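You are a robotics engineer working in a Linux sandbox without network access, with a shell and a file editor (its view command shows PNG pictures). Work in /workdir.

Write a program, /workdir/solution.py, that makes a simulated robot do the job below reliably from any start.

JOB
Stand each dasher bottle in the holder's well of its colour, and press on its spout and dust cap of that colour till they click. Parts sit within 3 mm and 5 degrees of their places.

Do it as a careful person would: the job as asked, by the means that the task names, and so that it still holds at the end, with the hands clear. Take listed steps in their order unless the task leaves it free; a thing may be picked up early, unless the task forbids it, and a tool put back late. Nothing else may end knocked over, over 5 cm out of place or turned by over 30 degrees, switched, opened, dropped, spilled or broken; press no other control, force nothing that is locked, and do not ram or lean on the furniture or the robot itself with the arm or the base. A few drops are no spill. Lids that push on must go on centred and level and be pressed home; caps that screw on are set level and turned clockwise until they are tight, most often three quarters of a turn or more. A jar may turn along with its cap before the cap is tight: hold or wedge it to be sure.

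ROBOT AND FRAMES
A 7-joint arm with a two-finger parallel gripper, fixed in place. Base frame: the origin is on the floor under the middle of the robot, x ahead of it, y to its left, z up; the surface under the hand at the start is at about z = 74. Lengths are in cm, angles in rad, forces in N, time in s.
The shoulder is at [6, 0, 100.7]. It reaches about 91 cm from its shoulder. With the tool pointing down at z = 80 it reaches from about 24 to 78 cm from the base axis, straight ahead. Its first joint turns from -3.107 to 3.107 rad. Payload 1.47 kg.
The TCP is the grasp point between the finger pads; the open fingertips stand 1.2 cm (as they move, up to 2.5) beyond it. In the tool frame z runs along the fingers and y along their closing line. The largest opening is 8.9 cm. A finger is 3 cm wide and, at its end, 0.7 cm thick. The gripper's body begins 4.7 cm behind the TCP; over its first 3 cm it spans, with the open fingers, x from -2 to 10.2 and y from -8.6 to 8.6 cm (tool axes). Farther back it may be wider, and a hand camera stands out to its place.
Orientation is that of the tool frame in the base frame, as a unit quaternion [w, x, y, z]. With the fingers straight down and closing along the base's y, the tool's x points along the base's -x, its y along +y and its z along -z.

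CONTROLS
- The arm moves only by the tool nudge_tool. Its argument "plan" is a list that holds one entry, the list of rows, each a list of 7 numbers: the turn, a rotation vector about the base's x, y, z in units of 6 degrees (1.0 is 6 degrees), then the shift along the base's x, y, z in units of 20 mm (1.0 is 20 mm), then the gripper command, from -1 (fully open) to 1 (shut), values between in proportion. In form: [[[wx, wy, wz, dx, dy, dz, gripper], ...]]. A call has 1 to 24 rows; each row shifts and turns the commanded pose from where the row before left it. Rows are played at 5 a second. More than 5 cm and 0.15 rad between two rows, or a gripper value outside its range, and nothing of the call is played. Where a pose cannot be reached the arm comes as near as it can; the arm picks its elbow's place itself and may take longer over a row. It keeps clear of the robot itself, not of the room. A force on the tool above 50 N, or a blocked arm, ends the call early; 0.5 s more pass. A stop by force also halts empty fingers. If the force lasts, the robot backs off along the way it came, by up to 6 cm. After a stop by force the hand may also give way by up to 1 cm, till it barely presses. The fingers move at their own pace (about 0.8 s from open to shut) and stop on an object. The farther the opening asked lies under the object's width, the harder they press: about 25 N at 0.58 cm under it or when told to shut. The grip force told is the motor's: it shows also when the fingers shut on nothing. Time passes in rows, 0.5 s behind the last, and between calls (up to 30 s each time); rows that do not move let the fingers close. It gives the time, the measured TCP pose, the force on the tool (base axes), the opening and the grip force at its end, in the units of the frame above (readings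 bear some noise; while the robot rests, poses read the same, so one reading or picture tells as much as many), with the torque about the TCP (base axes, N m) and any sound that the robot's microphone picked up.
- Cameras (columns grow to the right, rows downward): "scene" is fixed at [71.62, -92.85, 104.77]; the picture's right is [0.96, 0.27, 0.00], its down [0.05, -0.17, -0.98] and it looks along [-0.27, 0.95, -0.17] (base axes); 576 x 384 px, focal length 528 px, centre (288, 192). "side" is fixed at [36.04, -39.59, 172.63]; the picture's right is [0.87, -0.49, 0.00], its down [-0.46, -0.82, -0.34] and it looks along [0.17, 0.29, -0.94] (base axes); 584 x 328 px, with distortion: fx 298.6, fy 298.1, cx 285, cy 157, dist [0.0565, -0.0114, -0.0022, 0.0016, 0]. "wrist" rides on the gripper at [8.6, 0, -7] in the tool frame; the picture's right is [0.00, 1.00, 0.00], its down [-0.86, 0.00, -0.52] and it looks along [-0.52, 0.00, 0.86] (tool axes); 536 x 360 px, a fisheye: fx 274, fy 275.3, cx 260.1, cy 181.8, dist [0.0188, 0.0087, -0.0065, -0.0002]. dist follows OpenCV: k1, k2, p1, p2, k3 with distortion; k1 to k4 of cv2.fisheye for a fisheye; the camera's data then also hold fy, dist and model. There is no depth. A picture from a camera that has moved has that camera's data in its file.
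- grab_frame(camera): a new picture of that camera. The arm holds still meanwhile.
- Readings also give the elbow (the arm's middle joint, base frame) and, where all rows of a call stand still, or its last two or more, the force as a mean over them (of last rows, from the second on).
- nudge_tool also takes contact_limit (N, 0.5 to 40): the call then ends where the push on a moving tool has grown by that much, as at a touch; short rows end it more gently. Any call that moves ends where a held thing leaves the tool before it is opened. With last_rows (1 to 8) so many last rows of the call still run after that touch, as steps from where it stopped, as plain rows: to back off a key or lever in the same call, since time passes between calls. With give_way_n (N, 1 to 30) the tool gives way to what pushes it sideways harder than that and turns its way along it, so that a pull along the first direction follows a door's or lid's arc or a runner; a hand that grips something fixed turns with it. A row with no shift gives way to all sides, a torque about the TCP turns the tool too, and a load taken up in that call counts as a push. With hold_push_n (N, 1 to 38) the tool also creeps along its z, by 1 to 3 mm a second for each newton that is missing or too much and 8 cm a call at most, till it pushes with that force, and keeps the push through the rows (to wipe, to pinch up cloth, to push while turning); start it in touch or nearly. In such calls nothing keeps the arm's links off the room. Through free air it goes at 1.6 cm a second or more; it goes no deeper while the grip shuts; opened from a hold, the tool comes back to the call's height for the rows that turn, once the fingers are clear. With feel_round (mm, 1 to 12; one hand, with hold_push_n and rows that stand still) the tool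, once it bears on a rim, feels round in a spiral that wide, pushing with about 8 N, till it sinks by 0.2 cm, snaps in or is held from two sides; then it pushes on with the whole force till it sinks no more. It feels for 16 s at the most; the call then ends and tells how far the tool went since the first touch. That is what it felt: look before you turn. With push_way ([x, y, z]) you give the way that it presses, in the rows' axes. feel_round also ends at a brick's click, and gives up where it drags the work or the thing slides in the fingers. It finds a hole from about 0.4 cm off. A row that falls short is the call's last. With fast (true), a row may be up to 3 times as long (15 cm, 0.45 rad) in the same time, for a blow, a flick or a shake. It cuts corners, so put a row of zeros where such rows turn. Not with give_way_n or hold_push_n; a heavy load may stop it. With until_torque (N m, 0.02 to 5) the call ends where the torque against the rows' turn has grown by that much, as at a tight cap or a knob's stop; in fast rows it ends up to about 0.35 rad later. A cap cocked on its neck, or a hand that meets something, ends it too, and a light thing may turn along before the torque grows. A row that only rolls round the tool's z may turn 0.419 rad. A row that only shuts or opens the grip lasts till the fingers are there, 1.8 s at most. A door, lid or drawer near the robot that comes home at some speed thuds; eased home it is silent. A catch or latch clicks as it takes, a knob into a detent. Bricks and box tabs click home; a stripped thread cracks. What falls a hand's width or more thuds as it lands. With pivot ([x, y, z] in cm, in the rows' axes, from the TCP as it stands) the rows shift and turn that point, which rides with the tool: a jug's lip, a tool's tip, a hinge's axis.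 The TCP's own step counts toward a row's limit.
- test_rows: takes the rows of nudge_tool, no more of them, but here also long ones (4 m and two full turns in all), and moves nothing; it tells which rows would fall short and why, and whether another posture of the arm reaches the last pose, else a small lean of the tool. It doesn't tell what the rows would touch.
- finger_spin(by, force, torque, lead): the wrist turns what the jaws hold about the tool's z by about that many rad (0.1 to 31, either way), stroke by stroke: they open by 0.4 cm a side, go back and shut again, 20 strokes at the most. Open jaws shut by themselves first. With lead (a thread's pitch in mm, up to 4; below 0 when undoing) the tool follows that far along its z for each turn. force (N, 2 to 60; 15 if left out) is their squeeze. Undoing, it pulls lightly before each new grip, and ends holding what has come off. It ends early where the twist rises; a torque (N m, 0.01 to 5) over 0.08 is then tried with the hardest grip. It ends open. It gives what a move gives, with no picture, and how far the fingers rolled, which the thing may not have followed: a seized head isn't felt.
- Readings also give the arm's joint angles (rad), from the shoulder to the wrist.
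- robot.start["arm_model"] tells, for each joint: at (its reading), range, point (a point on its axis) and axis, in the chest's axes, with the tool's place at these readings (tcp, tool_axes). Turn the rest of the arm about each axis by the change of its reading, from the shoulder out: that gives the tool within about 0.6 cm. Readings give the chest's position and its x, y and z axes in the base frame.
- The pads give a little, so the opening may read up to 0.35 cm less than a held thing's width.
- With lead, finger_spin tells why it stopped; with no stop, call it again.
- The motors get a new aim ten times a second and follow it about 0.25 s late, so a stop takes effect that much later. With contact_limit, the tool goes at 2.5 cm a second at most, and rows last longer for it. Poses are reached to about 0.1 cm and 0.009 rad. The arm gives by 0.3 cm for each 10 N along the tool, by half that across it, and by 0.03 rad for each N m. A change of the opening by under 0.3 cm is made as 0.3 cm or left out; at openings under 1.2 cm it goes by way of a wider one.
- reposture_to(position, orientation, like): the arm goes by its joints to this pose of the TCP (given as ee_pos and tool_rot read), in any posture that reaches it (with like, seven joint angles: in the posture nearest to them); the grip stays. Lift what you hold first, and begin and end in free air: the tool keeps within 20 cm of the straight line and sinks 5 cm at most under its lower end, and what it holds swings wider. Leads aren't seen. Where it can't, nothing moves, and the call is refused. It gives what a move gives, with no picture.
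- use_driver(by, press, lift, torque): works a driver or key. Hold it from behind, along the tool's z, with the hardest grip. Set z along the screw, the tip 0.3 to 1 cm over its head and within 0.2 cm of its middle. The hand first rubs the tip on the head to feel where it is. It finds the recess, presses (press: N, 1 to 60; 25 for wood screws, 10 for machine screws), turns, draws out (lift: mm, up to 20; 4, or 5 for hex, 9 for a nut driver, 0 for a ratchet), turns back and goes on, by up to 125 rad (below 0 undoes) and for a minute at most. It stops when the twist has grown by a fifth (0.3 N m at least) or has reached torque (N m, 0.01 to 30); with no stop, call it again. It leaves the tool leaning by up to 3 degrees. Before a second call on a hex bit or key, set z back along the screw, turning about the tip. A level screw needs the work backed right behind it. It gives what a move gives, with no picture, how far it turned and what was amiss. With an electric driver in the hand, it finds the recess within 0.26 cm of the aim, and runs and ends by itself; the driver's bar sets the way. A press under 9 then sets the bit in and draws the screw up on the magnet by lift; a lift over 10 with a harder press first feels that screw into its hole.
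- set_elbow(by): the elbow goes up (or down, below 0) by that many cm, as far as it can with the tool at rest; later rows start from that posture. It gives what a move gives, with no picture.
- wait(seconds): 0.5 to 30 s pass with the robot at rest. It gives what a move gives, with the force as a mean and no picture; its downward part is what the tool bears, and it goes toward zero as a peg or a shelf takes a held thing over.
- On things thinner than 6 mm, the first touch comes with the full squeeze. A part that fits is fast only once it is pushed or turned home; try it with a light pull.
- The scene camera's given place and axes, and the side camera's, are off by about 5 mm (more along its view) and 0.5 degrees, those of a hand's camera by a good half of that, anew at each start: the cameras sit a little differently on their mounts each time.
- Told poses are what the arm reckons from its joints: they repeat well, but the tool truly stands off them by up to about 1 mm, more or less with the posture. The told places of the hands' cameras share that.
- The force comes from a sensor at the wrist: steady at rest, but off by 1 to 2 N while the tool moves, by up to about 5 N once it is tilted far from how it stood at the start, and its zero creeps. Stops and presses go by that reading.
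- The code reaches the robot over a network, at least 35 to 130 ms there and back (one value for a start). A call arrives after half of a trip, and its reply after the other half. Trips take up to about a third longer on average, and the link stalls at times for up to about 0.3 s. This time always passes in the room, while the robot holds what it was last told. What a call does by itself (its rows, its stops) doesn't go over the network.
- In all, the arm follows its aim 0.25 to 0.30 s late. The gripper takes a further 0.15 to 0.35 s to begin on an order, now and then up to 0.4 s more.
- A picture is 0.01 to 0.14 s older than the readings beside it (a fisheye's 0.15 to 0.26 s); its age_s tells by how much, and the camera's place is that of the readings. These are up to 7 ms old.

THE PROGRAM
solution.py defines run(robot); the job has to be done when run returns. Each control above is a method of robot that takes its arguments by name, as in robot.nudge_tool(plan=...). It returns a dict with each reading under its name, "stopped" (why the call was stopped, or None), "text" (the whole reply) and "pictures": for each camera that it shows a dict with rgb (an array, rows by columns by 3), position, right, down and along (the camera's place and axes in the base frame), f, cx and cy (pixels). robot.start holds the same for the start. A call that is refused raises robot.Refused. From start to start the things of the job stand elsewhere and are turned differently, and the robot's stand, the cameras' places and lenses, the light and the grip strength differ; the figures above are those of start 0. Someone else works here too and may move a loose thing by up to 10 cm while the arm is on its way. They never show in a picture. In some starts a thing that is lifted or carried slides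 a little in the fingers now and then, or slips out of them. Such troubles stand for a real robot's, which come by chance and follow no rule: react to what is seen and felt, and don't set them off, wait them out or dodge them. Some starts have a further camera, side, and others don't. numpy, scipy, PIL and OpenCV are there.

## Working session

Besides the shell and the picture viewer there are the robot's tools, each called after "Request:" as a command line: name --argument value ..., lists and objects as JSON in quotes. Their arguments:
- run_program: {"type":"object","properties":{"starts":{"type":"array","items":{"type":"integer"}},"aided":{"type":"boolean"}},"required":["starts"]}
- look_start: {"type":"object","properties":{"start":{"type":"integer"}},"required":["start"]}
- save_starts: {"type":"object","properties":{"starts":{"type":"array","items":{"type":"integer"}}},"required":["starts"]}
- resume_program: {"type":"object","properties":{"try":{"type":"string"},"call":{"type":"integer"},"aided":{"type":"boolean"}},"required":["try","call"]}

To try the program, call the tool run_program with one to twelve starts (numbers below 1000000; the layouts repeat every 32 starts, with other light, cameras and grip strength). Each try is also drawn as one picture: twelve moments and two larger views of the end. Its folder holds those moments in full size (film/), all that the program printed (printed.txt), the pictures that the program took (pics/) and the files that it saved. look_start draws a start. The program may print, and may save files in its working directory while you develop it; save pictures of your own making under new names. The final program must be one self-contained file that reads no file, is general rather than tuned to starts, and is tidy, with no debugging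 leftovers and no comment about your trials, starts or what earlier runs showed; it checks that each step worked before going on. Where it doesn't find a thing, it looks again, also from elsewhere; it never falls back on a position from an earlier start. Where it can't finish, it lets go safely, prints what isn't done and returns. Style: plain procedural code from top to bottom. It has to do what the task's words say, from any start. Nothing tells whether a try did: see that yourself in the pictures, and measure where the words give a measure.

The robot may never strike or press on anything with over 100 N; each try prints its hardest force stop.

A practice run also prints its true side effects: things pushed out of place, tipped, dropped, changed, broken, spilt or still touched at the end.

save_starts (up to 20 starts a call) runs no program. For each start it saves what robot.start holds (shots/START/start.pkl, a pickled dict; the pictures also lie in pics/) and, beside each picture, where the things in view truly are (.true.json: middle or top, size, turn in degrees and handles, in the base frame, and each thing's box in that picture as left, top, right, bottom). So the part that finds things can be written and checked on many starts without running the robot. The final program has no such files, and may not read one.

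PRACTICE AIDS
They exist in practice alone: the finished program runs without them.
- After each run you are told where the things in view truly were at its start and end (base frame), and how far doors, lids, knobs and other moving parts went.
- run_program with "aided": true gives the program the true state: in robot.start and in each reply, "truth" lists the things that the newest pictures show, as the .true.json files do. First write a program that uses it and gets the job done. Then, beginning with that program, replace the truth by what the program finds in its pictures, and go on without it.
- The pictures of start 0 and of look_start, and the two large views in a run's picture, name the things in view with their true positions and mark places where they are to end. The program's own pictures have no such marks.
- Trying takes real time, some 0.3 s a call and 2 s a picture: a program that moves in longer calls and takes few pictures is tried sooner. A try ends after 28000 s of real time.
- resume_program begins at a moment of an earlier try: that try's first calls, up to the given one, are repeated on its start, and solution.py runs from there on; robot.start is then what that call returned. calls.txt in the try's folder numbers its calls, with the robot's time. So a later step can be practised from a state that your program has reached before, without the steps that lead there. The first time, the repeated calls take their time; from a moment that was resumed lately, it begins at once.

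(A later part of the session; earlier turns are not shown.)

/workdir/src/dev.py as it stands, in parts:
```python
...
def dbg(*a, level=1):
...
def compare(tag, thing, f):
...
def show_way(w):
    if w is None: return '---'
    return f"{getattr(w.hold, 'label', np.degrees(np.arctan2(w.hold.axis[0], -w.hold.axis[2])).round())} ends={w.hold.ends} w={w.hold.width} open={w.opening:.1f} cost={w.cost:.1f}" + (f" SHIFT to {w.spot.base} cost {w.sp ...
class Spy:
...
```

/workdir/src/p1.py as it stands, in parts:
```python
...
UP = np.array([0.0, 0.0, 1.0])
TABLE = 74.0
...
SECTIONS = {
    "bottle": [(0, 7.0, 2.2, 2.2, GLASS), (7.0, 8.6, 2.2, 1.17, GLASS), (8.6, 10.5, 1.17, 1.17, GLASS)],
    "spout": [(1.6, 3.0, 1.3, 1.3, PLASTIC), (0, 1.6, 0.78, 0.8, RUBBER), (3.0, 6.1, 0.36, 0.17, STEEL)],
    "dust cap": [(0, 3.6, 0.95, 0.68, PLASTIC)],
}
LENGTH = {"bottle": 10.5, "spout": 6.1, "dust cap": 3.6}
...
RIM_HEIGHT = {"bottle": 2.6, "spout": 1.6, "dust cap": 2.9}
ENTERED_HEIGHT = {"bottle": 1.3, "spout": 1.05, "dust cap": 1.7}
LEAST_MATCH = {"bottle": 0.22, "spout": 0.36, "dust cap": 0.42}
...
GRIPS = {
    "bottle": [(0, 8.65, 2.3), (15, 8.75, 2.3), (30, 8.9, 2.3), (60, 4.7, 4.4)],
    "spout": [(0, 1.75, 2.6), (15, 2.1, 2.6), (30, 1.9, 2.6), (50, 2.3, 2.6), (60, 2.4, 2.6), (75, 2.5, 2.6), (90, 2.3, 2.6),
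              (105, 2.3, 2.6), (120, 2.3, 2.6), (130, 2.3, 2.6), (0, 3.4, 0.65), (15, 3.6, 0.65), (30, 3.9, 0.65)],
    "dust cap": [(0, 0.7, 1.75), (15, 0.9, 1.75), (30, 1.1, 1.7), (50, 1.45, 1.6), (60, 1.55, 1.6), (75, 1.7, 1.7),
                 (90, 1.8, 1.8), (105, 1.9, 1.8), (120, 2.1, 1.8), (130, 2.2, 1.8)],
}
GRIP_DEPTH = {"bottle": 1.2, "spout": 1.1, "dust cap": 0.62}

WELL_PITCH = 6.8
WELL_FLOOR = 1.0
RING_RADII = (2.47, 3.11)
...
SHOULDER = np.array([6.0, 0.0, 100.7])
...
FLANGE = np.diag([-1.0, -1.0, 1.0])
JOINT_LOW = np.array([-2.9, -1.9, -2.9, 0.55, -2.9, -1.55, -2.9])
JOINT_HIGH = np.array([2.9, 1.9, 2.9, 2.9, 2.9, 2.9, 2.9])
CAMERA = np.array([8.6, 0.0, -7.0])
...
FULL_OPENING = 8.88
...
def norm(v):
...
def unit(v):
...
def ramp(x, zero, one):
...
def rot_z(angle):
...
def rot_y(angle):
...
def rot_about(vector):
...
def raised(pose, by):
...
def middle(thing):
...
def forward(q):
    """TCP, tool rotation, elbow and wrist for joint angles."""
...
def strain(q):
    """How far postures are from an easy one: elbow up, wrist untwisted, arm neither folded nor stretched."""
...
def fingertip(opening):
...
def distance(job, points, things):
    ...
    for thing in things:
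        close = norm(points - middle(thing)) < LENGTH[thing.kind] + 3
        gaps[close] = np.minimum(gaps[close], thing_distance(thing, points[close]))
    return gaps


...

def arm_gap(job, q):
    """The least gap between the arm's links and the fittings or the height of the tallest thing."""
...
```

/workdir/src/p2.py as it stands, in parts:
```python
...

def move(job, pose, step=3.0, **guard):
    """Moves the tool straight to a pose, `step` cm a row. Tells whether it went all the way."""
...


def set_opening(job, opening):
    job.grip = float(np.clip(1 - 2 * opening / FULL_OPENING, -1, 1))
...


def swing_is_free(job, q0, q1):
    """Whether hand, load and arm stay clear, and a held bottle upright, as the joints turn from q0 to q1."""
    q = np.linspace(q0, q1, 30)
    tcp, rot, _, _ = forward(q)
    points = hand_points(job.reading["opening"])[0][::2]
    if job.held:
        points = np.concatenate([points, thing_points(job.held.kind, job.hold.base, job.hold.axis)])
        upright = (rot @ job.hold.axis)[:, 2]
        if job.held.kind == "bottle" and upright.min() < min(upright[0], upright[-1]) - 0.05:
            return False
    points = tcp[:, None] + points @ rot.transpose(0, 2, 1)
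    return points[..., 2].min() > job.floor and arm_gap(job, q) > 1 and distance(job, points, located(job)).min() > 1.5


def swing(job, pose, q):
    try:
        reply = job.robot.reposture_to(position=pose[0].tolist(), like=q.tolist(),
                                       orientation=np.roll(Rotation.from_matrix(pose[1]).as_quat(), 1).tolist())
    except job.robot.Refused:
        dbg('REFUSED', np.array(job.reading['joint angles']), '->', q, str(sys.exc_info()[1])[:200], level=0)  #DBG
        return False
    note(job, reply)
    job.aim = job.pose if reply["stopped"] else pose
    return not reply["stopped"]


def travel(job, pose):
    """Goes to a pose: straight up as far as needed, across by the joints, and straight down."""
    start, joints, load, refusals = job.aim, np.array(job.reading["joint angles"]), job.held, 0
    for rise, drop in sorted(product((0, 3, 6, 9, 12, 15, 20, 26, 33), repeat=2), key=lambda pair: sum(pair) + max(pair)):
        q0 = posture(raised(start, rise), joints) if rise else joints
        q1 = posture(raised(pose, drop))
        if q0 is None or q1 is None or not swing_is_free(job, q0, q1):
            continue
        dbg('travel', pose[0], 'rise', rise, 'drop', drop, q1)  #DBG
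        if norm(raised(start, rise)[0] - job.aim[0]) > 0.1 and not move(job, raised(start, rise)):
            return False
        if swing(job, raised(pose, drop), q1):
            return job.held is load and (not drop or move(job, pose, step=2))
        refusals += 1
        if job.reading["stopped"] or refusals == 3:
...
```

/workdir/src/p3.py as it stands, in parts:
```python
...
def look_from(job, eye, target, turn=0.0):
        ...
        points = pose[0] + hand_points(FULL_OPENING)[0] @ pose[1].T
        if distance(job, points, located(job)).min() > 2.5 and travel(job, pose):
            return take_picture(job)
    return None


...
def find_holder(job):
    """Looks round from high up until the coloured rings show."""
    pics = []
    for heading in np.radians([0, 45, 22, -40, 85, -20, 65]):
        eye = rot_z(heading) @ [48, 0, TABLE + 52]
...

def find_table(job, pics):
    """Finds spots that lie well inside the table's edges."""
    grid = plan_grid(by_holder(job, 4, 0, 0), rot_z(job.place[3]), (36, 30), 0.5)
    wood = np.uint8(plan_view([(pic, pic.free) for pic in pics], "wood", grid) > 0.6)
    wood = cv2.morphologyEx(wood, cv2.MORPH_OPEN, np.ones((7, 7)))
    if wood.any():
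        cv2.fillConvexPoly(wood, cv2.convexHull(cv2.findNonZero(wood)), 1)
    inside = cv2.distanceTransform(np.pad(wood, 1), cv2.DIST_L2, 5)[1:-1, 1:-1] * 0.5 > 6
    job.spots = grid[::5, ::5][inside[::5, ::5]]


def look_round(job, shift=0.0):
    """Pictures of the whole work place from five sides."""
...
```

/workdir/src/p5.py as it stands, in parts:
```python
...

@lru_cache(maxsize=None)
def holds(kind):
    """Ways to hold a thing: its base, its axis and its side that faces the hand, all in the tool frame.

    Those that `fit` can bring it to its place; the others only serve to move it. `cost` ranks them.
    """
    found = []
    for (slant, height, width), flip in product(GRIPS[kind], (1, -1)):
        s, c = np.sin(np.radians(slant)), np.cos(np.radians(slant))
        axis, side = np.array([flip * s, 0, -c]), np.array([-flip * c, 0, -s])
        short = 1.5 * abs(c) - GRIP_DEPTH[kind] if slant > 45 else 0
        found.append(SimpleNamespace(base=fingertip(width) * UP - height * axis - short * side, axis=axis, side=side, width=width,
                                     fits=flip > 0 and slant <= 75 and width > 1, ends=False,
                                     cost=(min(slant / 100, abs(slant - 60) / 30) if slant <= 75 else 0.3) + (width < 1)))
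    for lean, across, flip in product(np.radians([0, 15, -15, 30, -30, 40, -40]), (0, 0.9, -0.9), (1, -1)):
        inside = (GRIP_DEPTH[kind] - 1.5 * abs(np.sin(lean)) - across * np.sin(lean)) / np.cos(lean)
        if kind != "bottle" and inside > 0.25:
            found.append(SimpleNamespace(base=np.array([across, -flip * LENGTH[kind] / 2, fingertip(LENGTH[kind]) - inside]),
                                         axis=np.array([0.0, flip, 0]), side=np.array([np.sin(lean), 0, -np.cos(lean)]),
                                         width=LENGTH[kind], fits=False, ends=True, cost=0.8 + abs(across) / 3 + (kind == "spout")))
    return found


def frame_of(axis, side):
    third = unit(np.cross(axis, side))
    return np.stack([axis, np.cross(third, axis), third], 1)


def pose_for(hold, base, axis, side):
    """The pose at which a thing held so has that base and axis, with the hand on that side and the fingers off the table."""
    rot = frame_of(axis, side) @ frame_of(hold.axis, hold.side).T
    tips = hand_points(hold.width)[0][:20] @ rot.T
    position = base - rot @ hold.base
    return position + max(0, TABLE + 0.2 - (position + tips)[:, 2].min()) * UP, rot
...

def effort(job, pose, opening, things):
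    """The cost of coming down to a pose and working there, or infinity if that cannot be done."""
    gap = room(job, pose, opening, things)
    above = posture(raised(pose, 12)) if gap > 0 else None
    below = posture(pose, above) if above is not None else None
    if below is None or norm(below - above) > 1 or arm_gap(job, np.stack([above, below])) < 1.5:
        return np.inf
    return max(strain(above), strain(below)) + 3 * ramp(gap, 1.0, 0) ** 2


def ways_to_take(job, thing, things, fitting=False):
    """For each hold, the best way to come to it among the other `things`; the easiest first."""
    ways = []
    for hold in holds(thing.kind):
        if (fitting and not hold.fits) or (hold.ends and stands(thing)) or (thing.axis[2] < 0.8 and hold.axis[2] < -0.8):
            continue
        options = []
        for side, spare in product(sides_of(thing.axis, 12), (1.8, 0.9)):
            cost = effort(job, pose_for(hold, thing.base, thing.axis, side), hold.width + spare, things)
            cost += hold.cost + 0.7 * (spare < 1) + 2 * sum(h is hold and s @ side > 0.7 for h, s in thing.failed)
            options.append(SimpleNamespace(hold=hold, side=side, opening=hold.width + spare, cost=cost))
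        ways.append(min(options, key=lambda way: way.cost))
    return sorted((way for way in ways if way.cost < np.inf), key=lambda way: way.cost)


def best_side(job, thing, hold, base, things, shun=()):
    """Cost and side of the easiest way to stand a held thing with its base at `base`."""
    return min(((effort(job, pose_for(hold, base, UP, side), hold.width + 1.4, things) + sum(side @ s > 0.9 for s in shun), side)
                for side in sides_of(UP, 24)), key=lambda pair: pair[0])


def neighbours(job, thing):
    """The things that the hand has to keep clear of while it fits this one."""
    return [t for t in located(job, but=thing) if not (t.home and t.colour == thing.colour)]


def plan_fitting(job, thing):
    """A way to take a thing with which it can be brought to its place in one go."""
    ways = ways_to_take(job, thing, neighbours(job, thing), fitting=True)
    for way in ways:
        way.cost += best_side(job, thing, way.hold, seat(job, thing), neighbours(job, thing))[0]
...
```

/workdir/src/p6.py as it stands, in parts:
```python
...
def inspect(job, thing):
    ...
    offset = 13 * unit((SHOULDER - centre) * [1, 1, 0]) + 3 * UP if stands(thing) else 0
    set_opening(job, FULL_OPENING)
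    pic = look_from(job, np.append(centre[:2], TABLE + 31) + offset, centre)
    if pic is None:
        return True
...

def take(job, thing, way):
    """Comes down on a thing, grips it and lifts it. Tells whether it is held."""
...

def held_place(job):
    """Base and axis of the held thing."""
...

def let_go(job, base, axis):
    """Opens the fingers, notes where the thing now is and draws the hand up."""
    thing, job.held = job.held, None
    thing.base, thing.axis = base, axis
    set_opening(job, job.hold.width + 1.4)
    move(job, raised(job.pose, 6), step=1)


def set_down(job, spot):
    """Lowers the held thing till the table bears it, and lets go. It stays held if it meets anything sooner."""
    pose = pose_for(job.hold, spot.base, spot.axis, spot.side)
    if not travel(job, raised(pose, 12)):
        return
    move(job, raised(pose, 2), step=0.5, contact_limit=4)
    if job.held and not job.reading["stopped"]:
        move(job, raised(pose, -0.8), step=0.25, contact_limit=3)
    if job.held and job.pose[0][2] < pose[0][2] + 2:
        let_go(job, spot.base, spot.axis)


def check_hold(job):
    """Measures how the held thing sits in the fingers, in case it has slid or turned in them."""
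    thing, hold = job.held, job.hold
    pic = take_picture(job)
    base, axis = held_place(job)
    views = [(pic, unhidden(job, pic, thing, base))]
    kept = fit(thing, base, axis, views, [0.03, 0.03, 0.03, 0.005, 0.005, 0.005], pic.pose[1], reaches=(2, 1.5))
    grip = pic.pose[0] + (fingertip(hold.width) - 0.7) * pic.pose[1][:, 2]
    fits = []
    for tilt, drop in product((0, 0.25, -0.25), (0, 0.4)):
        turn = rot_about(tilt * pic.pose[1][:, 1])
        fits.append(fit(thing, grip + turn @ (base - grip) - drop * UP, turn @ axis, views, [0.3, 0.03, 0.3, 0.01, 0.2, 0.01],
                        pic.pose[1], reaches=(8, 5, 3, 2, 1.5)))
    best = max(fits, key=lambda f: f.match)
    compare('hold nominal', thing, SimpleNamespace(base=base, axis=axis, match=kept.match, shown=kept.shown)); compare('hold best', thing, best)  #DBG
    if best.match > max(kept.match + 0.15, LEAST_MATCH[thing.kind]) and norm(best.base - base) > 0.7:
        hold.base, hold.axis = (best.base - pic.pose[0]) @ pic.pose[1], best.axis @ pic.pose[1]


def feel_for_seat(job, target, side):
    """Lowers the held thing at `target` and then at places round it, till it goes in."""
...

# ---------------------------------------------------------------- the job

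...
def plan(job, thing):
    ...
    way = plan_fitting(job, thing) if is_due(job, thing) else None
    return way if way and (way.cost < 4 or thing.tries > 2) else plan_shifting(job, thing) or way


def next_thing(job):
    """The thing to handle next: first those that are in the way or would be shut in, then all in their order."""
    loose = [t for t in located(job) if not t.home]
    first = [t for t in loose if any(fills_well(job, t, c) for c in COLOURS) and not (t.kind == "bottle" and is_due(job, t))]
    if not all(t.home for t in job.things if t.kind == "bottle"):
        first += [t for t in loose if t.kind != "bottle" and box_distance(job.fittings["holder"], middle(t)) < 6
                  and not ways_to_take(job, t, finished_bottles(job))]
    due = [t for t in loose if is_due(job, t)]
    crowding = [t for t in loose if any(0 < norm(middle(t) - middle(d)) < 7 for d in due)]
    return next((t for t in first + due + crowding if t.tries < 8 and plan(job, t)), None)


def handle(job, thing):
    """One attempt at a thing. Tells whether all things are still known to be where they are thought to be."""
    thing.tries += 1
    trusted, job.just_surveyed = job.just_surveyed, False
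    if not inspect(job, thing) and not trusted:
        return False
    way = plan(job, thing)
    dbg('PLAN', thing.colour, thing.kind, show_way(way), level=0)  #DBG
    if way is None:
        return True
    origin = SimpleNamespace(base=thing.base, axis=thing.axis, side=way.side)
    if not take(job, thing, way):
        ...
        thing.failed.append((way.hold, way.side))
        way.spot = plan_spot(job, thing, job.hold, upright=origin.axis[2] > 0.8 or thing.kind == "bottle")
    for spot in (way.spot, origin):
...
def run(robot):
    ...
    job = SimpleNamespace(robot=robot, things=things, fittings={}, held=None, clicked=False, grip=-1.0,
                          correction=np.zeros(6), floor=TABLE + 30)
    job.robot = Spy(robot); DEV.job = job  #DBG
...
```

View /workdir/v/b4.png

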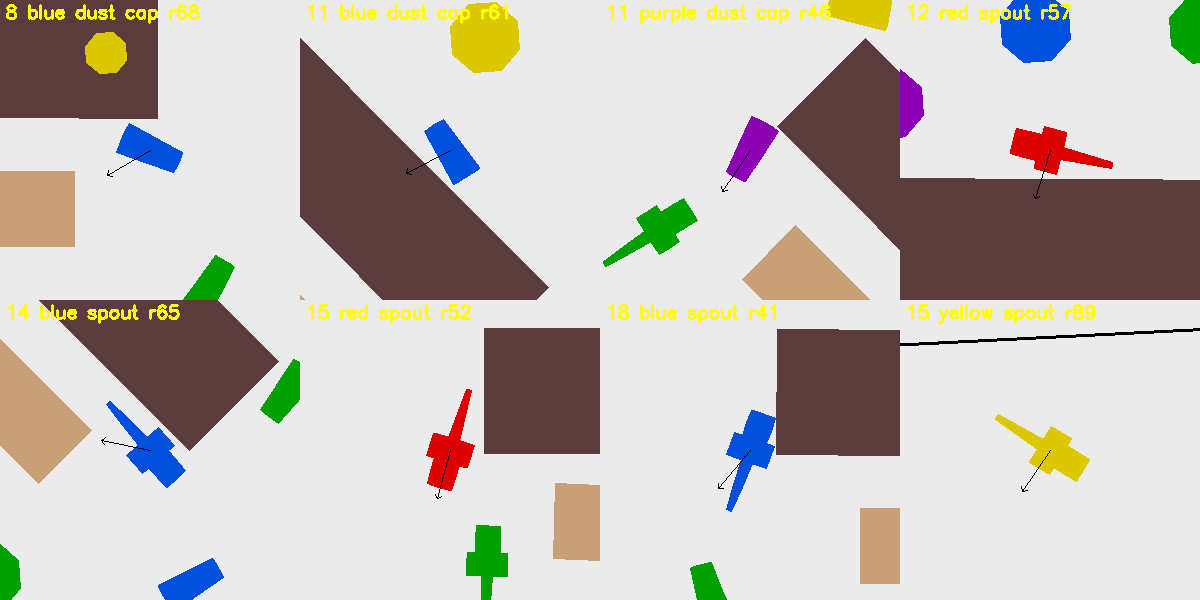

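```bash
cd /workdir && cp -r src src_v1 && python3 - <<'E'
p=open('src/p1.py').read()
p=p.replace('JOINT_LOW = np.array([-2.9, -1.9, -2.9, 0.55, -2.9, -1.55, -2.9])\nJOINT_HIGH = np.array([2.9, 1.9, 2.9, 2.9, 2.9, 2.9, 2.9])','JOINT_LOW = np.array([-2.9, -1.2, -1.6, 0.55, -1.8, -1.4, -2.9])\nJOINT_HIGH = np.array([2.9, 1.9, 1.6, 2.9, 1.8, 2.7, 2.9])')
p=p.replace('GRIP_DEPTH = {','''# Places along a lying thing at which it can be pinched when there is little room, and its width there.
PINCHES = {"bottle": [(3.5, 4.4), (9.5, 2.3)], "spout": [(2.3, 2.6), (0.9, 1.6), (3.9, 0.6)], "dust cap": [(0.6, 1.8), (3.0, 1.55)]}
GRIP_DEPTH = {''')
p=p.replace("close = norm(points - middle(thing)) < LENGTH[thing.kind] + 3\n        gaps[close] = np.minimum(gaps[close], thing_distance(thing, points[close]))",
"close = norm(points - middle(thing)) < np.minimum(gaps, 9) + 0.7 * LENGTH[thing.kind]\n        if close.any():\n            gaps[close] = np.minimum(gaps[close], thing_distance(thing, points[close]))")
old=p[p.index("def arm_gap"):]
p=p.replace(old,'''def arm_gap(job, q, things):
    """The least gap between the forearm or the wrist and the table, its fittings or the given things."""
    tcp, rot, elbow, wrist = forward(q)
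    spots = np.concatenate([np.linspace(elbow, wrist, 7), [tcp - 25 * rot[..., 2]]])
    return min(spots[..., 2].min() - TABLE, distance(job, spots, things).min()) - 6.5
''')
open('src/p1.py','w').write(p)

p=open('src/p2.py').read()
old=p[p.index("def move("):p.index("def set_opening")]
p=p.replace(old,'''def move(job, *poses, step=3.0, **guard):
    """Moves the tool straight from pose to pose, `step` cm a row at most. Tells whether it went all the way."""
    rows = []
    for last, pose in zip((job.aim, *poses), poses):
        shift, turn = pose[0] - last[0], Rotation.from_matrix(pose[1] @ last[1].T).as_rotvec()
        count = int(max(1, np.ceil(norm(shift) / step), np.ceil(norm(turn) / 0.14)))
        rows += [[*(turn / count / np.radians(6)).tolist(), *(shift / count / 2).tolist(), job.grip]] * count
    for done in range(0, len(rows), 24):
        reply = note(job, job.robot.nudge_tool(plan=[rows[done:done + 24]], **guard))
        if reply["stopped"] or any(key.startswith("out of reach") for key in reply):
            job.aim = job.pose
            return False
    job.aim = poses[-1]
    return True


''')
old=p[p.index("def swing_is_free"):]
p=p.replace(old,'''def swing_is_free(job, q0, q1):
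    """Whether the empty hand and the arm stay clear as the joints turn from q0 to q1."""
    q = np.linspace(q0, q1, 30)
    tcp, rot, _, _ = forward(q)
    points = tcp[:, None] + hand_points(FULL_OPENING)[0][::2] @ rot.transpose(0, 2, 1)
    return (points[..., 2].min() > job.floor and arm_gap(job, q, located(job)) > 3
            and distance(job, points, located(job)).min() > 1.5)


def swing(job, pose):
    """Takes the empty hand to a pose in the easiest posture: straight up as far as needed, across by the joints, and down."""
    start, joints = job.aim, np.array(job.reading["joint angles"])
    for rise, drop in sorted(product((0, 3, 6, 9, 12, 16, 21, 27), repeat=2), key=lambda pair: sum(pair) + max(pair)):
        q0, q1 = posture(raised(start, rise), joints) if rise else joints, posture(raised(pose, drop))
        if q0 is None or q1 is None or not swing_is_free(job, q0, q1):
            continue
        dbg('travel', pose[0], 'rise', rise, 'drop', drop, q1)  #DBG
        if rise and not move(job, raised(start, rise)):
            return False
        try:
            note(job, job.robot.reposture_to(position=raised(pose, drop)[0].tolist(), like=q1.tolist(),
                                             orientation=np.roll(Rotation.from_matrix(pose[1]).as_quat(), 1).tolist()))
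        except job.robot.Refused:
            dbg('REFUSED', joints, '->', q1, level=0)  #DBG
            return False
        job.aim = job.pose if job.reading["stopped"] else raised(pose, drop)
        return not job.reading["stopped"] and (not drop or move(job, pose, step=2))
    return False


def clear_heights(job, cloud, floor):
    """By how much each set of points has to be raised to pass over the floor and everything on the table."""
    lifts = np.maximum(0, floor - cloud[..., 2].min(1))
    low = np.arange(len(cloud))
    while len(low) and lifts.max() < 35:
        low = low[distance(job, cloud[low] + lifts[low, None, None] * UP, located(job)).min(1) < 1.8]
        lifts[low] += 1
    return lifts


def arm_follows(job, joints, poses):
    for pose in poses[1::2]:
        before, joints = joints, posture(pose, joints)
        if joints is None or norm(joints - before) > 1 or arm_gap(job, joints, located(job)) < 1.5:
            return False
    return True


def route(job, start, joints, pose):
    """Poses from `start` to `pose`, or above it, that take hand and load no higher than they must go; None if there are none."""
    goal = posture(pose)
    if goal is None:
        return None
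    count = int(max(norm(pose[0] - start[0]) / 1.5, abs(goal - joints).max() / 0.11)) + 3
    t = np.linspace(0, 1, count)
    rots = forward(np.linspace(joints, goal, count))[1]
    points, floor = hand_points(job.hold.width if job.held else FULL_OPENING)[0][::2], job.floor
    if job.held:
        points = np.concatenate([points, thing_points(job.held.kind, job.hold.base, job.hold.axis)])
        floor = TABLE + 4.5 if len(located(job)) == len(job.things) - 1 else floor
        axes = rots @ job.hold.axis
        if min(axes[0, 2], axes[-1, 2]) > 0.99:
            rots = rot_about(np.cross(axes, UP)) @ rots
    rots[0], rots[-1] = start[1], pose[1]
    sideways = unit(np.cross(UP, pose[0] - start[0]))
    routes = []
    for bulge in (0, 5, -5, 10, -10):
        line = np.linspace(start[0], pose[0], count) + bulge * np.sin(np.pi * t)[:, None] * sideways
        line[1:-1, 2] = min(start[0][2], pose[0][2])
        heights = line[:, 2] + clear_heights(job, line[:, None] + points @ rots.transpose(0, 2, 1), floor)
        heights = (heights - 1.5 * np.maximum(abs(t - t[:, None]) * (count - 1) - 1, 0)).max(1)
        line[:, 2] = np.minimum(np.maximum.accumulate(heights), np.maximum.accumulate(heights[::-1])[::-1])
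        routes.append((line[:, 2].mean() + 0.1 * abs(bulge) + 0.4 * edge_risk(job, line).mean(), list(zip(line, rots))))
    return next((poses for _, poses in sorted(routes, key=lambda r: r[0]) if arm_follows(job, joints, poses)), None)


def travel(job, pose):
    """Goes to a pose: the empty hand by the joints if it can, a load along a low route."""
    if not job.held and swing(job, pose):
        return True
    poses = route(job, job.aim, np.array(job.reading["joint angles"]), pose)
    dbg('route', pose[0], 'NO ROUTE' if poses is None else (len(poses), np.array([p[0][2] for p in poses[::4]]).round()), level=int(poses is not None))  #DBG
    if poses is None or not move(job, *poses, step=2.2):
        return False
    return poses[-1][0][2] < pose[0][2] + 0.1 or move(job, pose, step=0.5, contact_limit=5)
''')
open('src/p2.py','w').write(p)

p=open('src/p1.py').read()
p+='''

def edge_risk(job, points):
    """How much less than 20 cm of table there is round each point."""
    if job.table is None:
        return np.zeros(len(points))
    return np.array([max(0, 20 - cv2.pointPolygonTest(job.table, (float(x), float(y)), True)) for x, y, _ in points])
'''
open('src/p1.py','w').write(p)

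p=open('src/p3.py').read()
old=p[p.index("def find_table"):p.index("def look_round")]
p=p.replace(old,'''def find_table(job, pics):
    """Finds the outline of the table round the holder, and spots that lie well inside it."""
    grid = plan_grid(by_holder(job, 4, 4, 0), rot_z(job.place[3]), (40, 36), 0.5)
    wood = np.uint8(plan_view([(pic, pic.free) for pic in pics], "wood", grid) > 0.6)
    wood = cv2.morphologyEx(wood, cv2.MORPH_OPEN, np.ones((7, 7)))
    wood[box_distance(job.fittings["holder"], grid) < 8] = 1
    job.table = cv2.convexHull(np.float32(grid[wood > 0][:, :2]))
    spots = grid[::5, ::5].reshape(-1, 3)
    job.spots = spots[edge_risk(job, spots) < 14]


''')
p=p.replace('''    set_opening(job, FULL_OPENING)
    pics = []
    for along, behind, height, turn''','''    pics = []
    for along, behind, height, turn''')
p=p.replace('''located(job)).min() > 2.5 and travel(job, pose):
            return take_picture(job)''','''located(job)).min() > 2.5 and travel(job, pose):
            if job.grip > -1:
                set_opening(job, FULL_OPENING)
            return take_picture(job)''')
open('src/p3.py','w').write(p)

p=open('src/p5.py').read()
old=p[p.index("@lru_cache(maxsize=None)\ndef holds"):p.index("def frame_of")]
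p=p.replace(old,'''@lru_cache(maxsize=None)
def holds(kind):
    """Ways to hold a thing: its base, its axis and its side that faces the hand, all in the tool frame, the best first.

    Those that `fit` can bring it to its place. The others only serve to move it, the `tight` ones only if it lies.
    """
    found = []
    for (slant, height, width), flip in product(GRIPS[kind], (1, -1)):
        s, c = np.sin(np.radians(slant)), np.cos(np.radians(slant))
        axis, side = np.array([flip * s, 0, -c]), np.array([-flip * c, 0, -s])
        short = 1.5 * abs(c) - GRIP_DEPTH[kind] if slant > 45 else 0
        found.append(SimpleNamespace(base=fingertip(width) * UP - height * axis - short * side, axis=axis, side=side,
                                     width=width, fits=slant <= 75 and width > 1, tight=False,
                                     cost=(min(slant / 100, abs(slant - 60) / 30) if slant <= 75 else 0.3) + (width < 1)))
        found[-1].label = f'slant {flip * slant}'  #DBG
    pinches = [(site, width, 0) for site, width in PINCHES[kind]]
    pinches += [(LENGTH[kind] / 2, LENGTH[kind], turn) for turn in (90, 78, 102) if kind != "bottle"]
    for (site, width, turn), lean, across, flip in product(pinches, np.radians([0, 15, -15, 30, -30, 42, -42, 55, -55]),
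                                                           (0, 0.55, -0.55, 1.05, -1.05), (0, 180)):
        axis, _, down = (rot_y(-lean) @ rot_z(np.radians(turn + flip))).T
        inside = (GRIP_DEPTH[kind] - 1.5 * abs(np.sin(lean)) - across * np.sin(lean)) / np.cos(lean)
        base = np.array([across, 0, fingertip(width) - inside]) - site * axis
        points = thing_points(kind, base, axis) - fingertip(width) * UP
        between = points[(abs(points[:, 0]) < 1.7) & (points[:, 2] < 0.2), 1]
        skew = width / 2 * abs(np.cos(np.radians(turn))) if turn else 0
        if inside > 0.3 + skew * abs(np.sin(lean)) and abs(across) + skew < 1.25 and 2 * abs(between).max() < width + 0.45:
            found.append(SimpleNamespace(base=base, axis=axis, side=-down, width=width, fits=False, tight=True,
                                         cost=0.8 + abs(across) / 2 + abs(lean) / 3 + skew + 0.5 * (width < 1 or width > 5)))
            found[-1].label = f'site {site} turn {turn + flip} lean {np.degrees(lean):.0f} across {across}'  #DBG
    return sorted(found, key=lambda hold: hold.cost)


''')
old=p[p.index("def effort"):]
p=p.replace(old,'''def effort(job, pose, opening, things):
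    """The cost of coming down to a pose and working there, or infinity if that cannot be done."""
    gap = room(job, pose, opening, things)
    above = posture(raised(pose, 10)) if gap > 0 else None
    below = posture(pose, above) if above is not None else None
    if below is None or norm(below - above) > 1 or arm_gap(job, np.stack([above, below]), things) < 1.5:
        return np.inf
    return max(strain(above), strain(below)) + 3 * ramp(gap, 1.0, 0) ** 2


def ways_to_take(job, thing, things, fitting=False):
    """The good ways to take a thing from among the other `things`, one for each hold; the easiest first."""
    ways = []
    for hold in holds(thing.kind):
        if (fitting and not hold.fits) or (hold.tight and stands(thing)) or (thing.axis[2] < 0.8 and hold.axis[2] < -0.8):
            continue
        if not fitting and sum(way.cost < hold.cost + 0.8 for way in ways) >= 3:
            break
        options = []
        for side in sides_of(thing.axis, 12):
            for spare in (1.8, 0.9):
                cost = effort(job, pose_for(hold, thing.base, thing.axis, side), hold.width + spare, things) + hold.cost
                cost += 0.7 * (spare < 1) + sum(1 + (h is hold) for h, s in thing.failed if min(h.axis @ hold.axis, s @ side) > 0.9)
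                options.append(SimpleNamespace(hold=hold, side=side, opening=hold.width + spare, cost=cost, spot=None))
                if cost < hold.cost + 0.7:
                    break
        ways.append(min(options, key=lambda way: way.cost))
    return sorted((way for way in ways if way.cost < np.inf), key=lambda way: way.cost)


def neighbours(job, thing):
    """The things that the hand has to keep clear of while it fits this one."""
    return [t for t in located(job, but=thing) if not (t.home and t.colour == thing.colour)]


def ways_to_fit(job, thing, hold, joints):
    """Costs and sides of the ways to stand a thing held so in its place, coming from a posture; the easiest first."""
    ways = []
    for side in sides_of(UP, 24):
        pose = pose_for(hold, seat(job, thing), UP, side)
        cost = effort(job, pose, hold.width + 1.4, neighbours(job, thing))
        if cost < np.inf:
            ways.append((cost + 0.15 * norm(posture(pose) - joints), side))
    return sorted(ways, key=lambda way: way[0])


def plan_fitting(job, thing):
    """A way to take a thing with which it can be brought to its place in one go."""
    best = None
    for way in ways_to_take(job, thing, neighbours(job, thing), fitting=True):
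        if best and way.cost > best.cost:
            break
        fits = ways_to_fit(job, thing, way.hold, posture(pose_for(way.hold, thing.base, thing.axis, way.side)))
        way.cost += fits[0][0] if fits else np.inf
        if way.cost < (best.cost if best else np.inf):
            best = way
    return best


def finished_bottles(job):
    """The room that the bottles take once they stand in their wells with spouts and caps on."""
    return [SimpleNamespace(kind=kind, base=well_floor(job, colour) + height * UP, axis=UP)
            for colour in COLOURS for kind, height in (("bottle", 0), ("spout", 8.9), ("dust cap", 11.9))]


def plan_spot(job, thing, hold, here, upright):
    """A free spot on the table at which a thing held so can be set down, and from which it is easy to fit."""
    others = located(job, but=thing)
    later = others + finished_bottles(job)
    drawbacks = (abs(norm(job.spots - SHOULDER) - 58) / 8 - np.minimum(distance(job, job.spots + UP, others), 5)
                 + edge_risk(job, job.spots) / 4 + norm(job.spots - here) / 25)
    next_holds = [h for h in holds(thing.kind) if h.fits and (h.axis[2] < -0.8) == upright][:2]
    best = SimpleNamespace(cost=np.inf)
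    for i in np.argsort(drawbacks)[:30]:
        drawback = (drawbacks[i] - drawbacks.min()) / 2
        if best.cost < drawback + 0.4:
            break
        for heading in np.arange(12) * np.pi / 6:
            base, axis, side = (job.spots[i], UP, rot_z(heading)[:, 0]) if upright else (*lying(thing.kind, job.spots[i], heading), UP)
            if distance(job, thing_points(thing.kind, base, axis), others).min() < 1:
                continue
            cost = drawback + min(effort(job, pose_for(h, base, axis, side), h.width + 3, later) for h in next_holds)
            if cost < best.cost:
                cost += effort(job, pose_for(hold, base, axis, side), hold.width + 1.4, others)
            if cost < best.cost:
                best = SimpleNamespace(base=base, axis=axis, side=side, cost=cost)
    return best if best.cost < np.inf else None


def plan_shifting(job, thing):
    """A way to take a thing and a better spot to set it down at."""
    for way in ways_to_take(job, thing, located(job, but=thing))[:4]:
        way.spot = plan_spot(job, thing, way.hold, thing.base, upright=thing.axis[2] > 0.8 or thing.kind == "bottle")
        if way.spot:
            return way
    return None
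''')
open('src/p5.py','w').write(p)

p=open('src/p6.py').read()
p=p.replace("    set_opening(job, FULL_OPENING)\n    pic = look_from","    pic = look_from")
old=p[p.index("def take("):p.index("def held_place")]
p=p.replace(old,'''def come_down(job, thing, way):
    """Brings the open fingers round a thing, with a last look on the way. Tells whether they got there."""
    set_opening(job, way.opening)
    pose = pose_for(way.hold, thing.base, thing.axis, way.side)
    if not (travel(job, raised(pose, 10)) and move(job, raised(pose, 6), step=0.5, contact_limit=5)):
        return False
    pic = take_picture(job)
    seen = refit(job, thing, pic)
    compare('hover', thing, seen)  #DBG
    if seen.match > 0.8 * LEAST_MATCH[thing.kind] and seen.axis @ thing.axis > 0.9:
        trust = 0.5 + 0.5 * ramp(norm(middle(seen) - middle(thing)), 0.4, 0.8)
        thing.base, thing.axis = thing.base + trust * (seen.base - thing.base), unit(thing.axis + trust * (seen.axis - thing.axis))
    elif thing.kind != "bottle" or seems_gone(job, thing, pic):
        return False
    pose = pose_for(way.hold, thing.base, thing.axis, way.side)
    move(job, raised(pose, 6), pose, step=0.5, contact_limit=5)
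    return norm(job.pose[0] - pose[0]) < 0.45


def take(job, thing, way):
    """Grips a thing and lifts it. Tells whether it is held."""
    if come_down(job, thing, way):
        set_opening(job, 0)
        if abs(job.reading["opening"] - way.hold.width) < 0.45:
            job.hold = SimpleNamespace(**vars(way.hold))
            job.hold.base[::2] = ((thing.base - job.pose[0]) @ job.pose[1])[::2]
            job.held, thing.base = thing, None
        else:
            set_opening(job, way.opening)
    move(job, raised(job.pose, 4), step=1)
    return job.held is thing


'''.replace("            job.hold.base[::2] = ((thing.base - job.pose[0]) @ job.pose[1])[::2]\n","            job.hold.base = np.where([True, False, True], (thing.base - job.pose[0]) @ job.pose[1], way.hold.base)\n"))
old=p[p.index("def held_place"):p.index("# ---------------------------------------------------------------- the job")]
p=p.replace(old,'''def let_go(job, base, axis):
    """Opens the fingers, notes where the thing now is and draws the hand up."""
    thing, job.held = job.held, None
    thing.base, thing.axis = base, axis
    set_opening(job, job.hold.width + 1.4)
    move(job, raised(job.pose, 6), step=1)


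def set_down(job, spot):
    """Lowers the held thing till the table bears it, and lets go. It stays held if it meets anything sooner."""
    pose = pose_for(job.hold, spot.base, spot.axis, spot.side)
    if travel(job, raised(pose, 4)):
        move(job, raised(pose, -0.8), step=0.25, contact_limit=3)
        if job.held and job.pose[0][2] < pose[0][2] + 2:
            let_go(job, spot.base, spot.axis)


def feel_for_seat(job, target, side):
    """Lowers the held thing at `target` and then at places round it, till it goes in."""
    kind, across = job.held.kind, np.cross(UP, side)
    offsets = sorted(((a + b % 2 / 2) * 0.38 * side + b * 0.33 * across for a, b in product(range(-3, 4), repeat=2)),
                     key=lambda offset: norm(offset) + 0.7 * abs(offset @ across))
    for offset in offsets[:17]:
        pose = pose_for(job.hold, target + offset, UP, side)
        move(job, raised(pose, job.aim[0][2] - pose[0][2]), raised(pose, -0.8), step=0.25, contact_limit=4)
        height = job.pose[0][2] - pose[0][2]
        if job.held: compare(f'tap {offset} height {height:.2f}', job.held, SimpleNamespace(base=job.pose[0] + job.pose[1] @ job.hold.base, axis=UP, match=0, shown=0))  #DBG
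        if not job.held or not job.reading["stopped"] or height > RIM_HEIGHT[kind] + 1.5:
            return False
        if height < ENTERED_HEIGHT[kind] or job.clicked:
            return True
        if not move(job, raised(job.pose, 0.9)):
            return False
    return False


def press_home(job):
    """Presses the held part down, harder each time, till it clicks."""
    for force in (12, 20, 30):
        if job.held and not job.clicked:
            move(job, raised(job.pose, -1.5), step=0.1, contact_limit=force)
    return job.clicked


def bring_home(job):
    """Puts the held thing in its place and lets go. It stays held if that does not work."""
    thing, target = job.held, seat(job, job.held)
    for _, side in ways_to_fit(job, thing, job.hold, np.array(job.reading["joint angles"]))[:5]:
        if travel(job, pose_for(job.hold, target + (RIM_HEIGHT[thing.kind] + 2.5) * UP, UP, side)):
            job.clicked = False
            if feel_for_seat(job, target, side) and (thing.kind == "bottle" or press_home(job)) and job.held:
                off = (job.pose[0] + job.pose[1] @ job.hold.base - well_floor(job, thing.colour)) * [1, 1, 0]
                let_go(job, np.append(well_floor(job, thing.colour)[:2], target[2]) + min(norm(off), 0.2) * unit(off), UP)
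                thing.home = True
            elif job.held:
                move(job, raised(job.pose, RIM_HEIGHT[thing.kind] + 2.5), step=1)
            return
        if not job.held:
            return


''')
p=p.replace('''plan_spot(job, thing, job.hold, upright=origin.axis''','''plan_spot(job, thing, job.hold, origin.base, upright=origin.axis''')
p=p.replace("correction=np.zeros(6), floor=TABLE + 30)","correction=np.zeros(6), floor=TABLE + 30, table=None)")
old=p[p.index("def next_thing"):p.index("def handle")]
p=p.replace(old,'''def next_thing(job):
    """The thing to handle next: first those that are in the way or would be shut in, then kind by kind, the easiest first."""
    loose = [t for t in located(job) if not t.home and t.tries < 8]
    first = [t for t in loose if any(fills_well(job, t, c) for c in COLOURS) and not (t.kind == "bottle" and is_due(job, t))]
    if any(t.kind == "bottle" for t in loose):
        first += [t for t in loose if t.kind != "bottle" and box_distance(job.fittings["holder"], middle(t)) < 6
                  and not any(way.cost < 4 for way in ways_to_take(job, t, finished_bottles(job)))]
    for thing in first:
        if plan(job, thing):
            return thing
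    for kind in SECTIONS:
        due = [t for t in loose if t.kind == kind and is_due(job, t)]
        direct = [(way.cost, i) for i, way in enumerate(plan_fitting(job, t) for t in due) if way and way.cost < DIRECT_COST]
        if direct:
            return due[min(direct)[1]]
        crowding = [t for t in loose if t not in due and any(norm(middle(t) - middle(d)) < 7 for d in due)]
        for thing in due + crowding:
            if plan(job, thing):
                return thing
    return None


''')
p=p.replace("way.cost < 4 or thing.tries > 2","way.cost < DIRECT_COST or thing.tries > 2")
open('src/p6.py','w').write(p)
p=open('src/p1.py').read()
p=p.replace('\nWELL_PITCH = 6.8','DIRECT_COST = 4.5\n\nWELL_PITCH = 6.8')
open('src/p1.py','w').write(p)
p=open('src/dev.py').read()
p=p.replace(" ends={w.hold.ends}","")
open('src/dev.py','w').write(p)
E
grep -n "things.index\|not in due\| in due" src/*.py | head
```

```text
src/dev.py:13:    if DEV.log and tag.split()[0] in ('inspect', 'hover', 'hold'): DEV.log[-1]['tag'] = (tag.split()[0], DEV.job.things.index(thing))
src/p4.py:102:    below = job.things[job.things.index(thing) - len(COLOURS)]
src/p6.py:169:        direct = [(way.cost, i) for i, way in enumerate(plan_fitting(job, t) for t in due) if way and way.cost < DIRECT_COST]
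src/p6.py:172:        crowding = [t for t in loose if t not in due and any(norm(middle(t) - middle(d)) < 7 for d in due)]
src/p6.py:173:        for thing in due + crowding:
```

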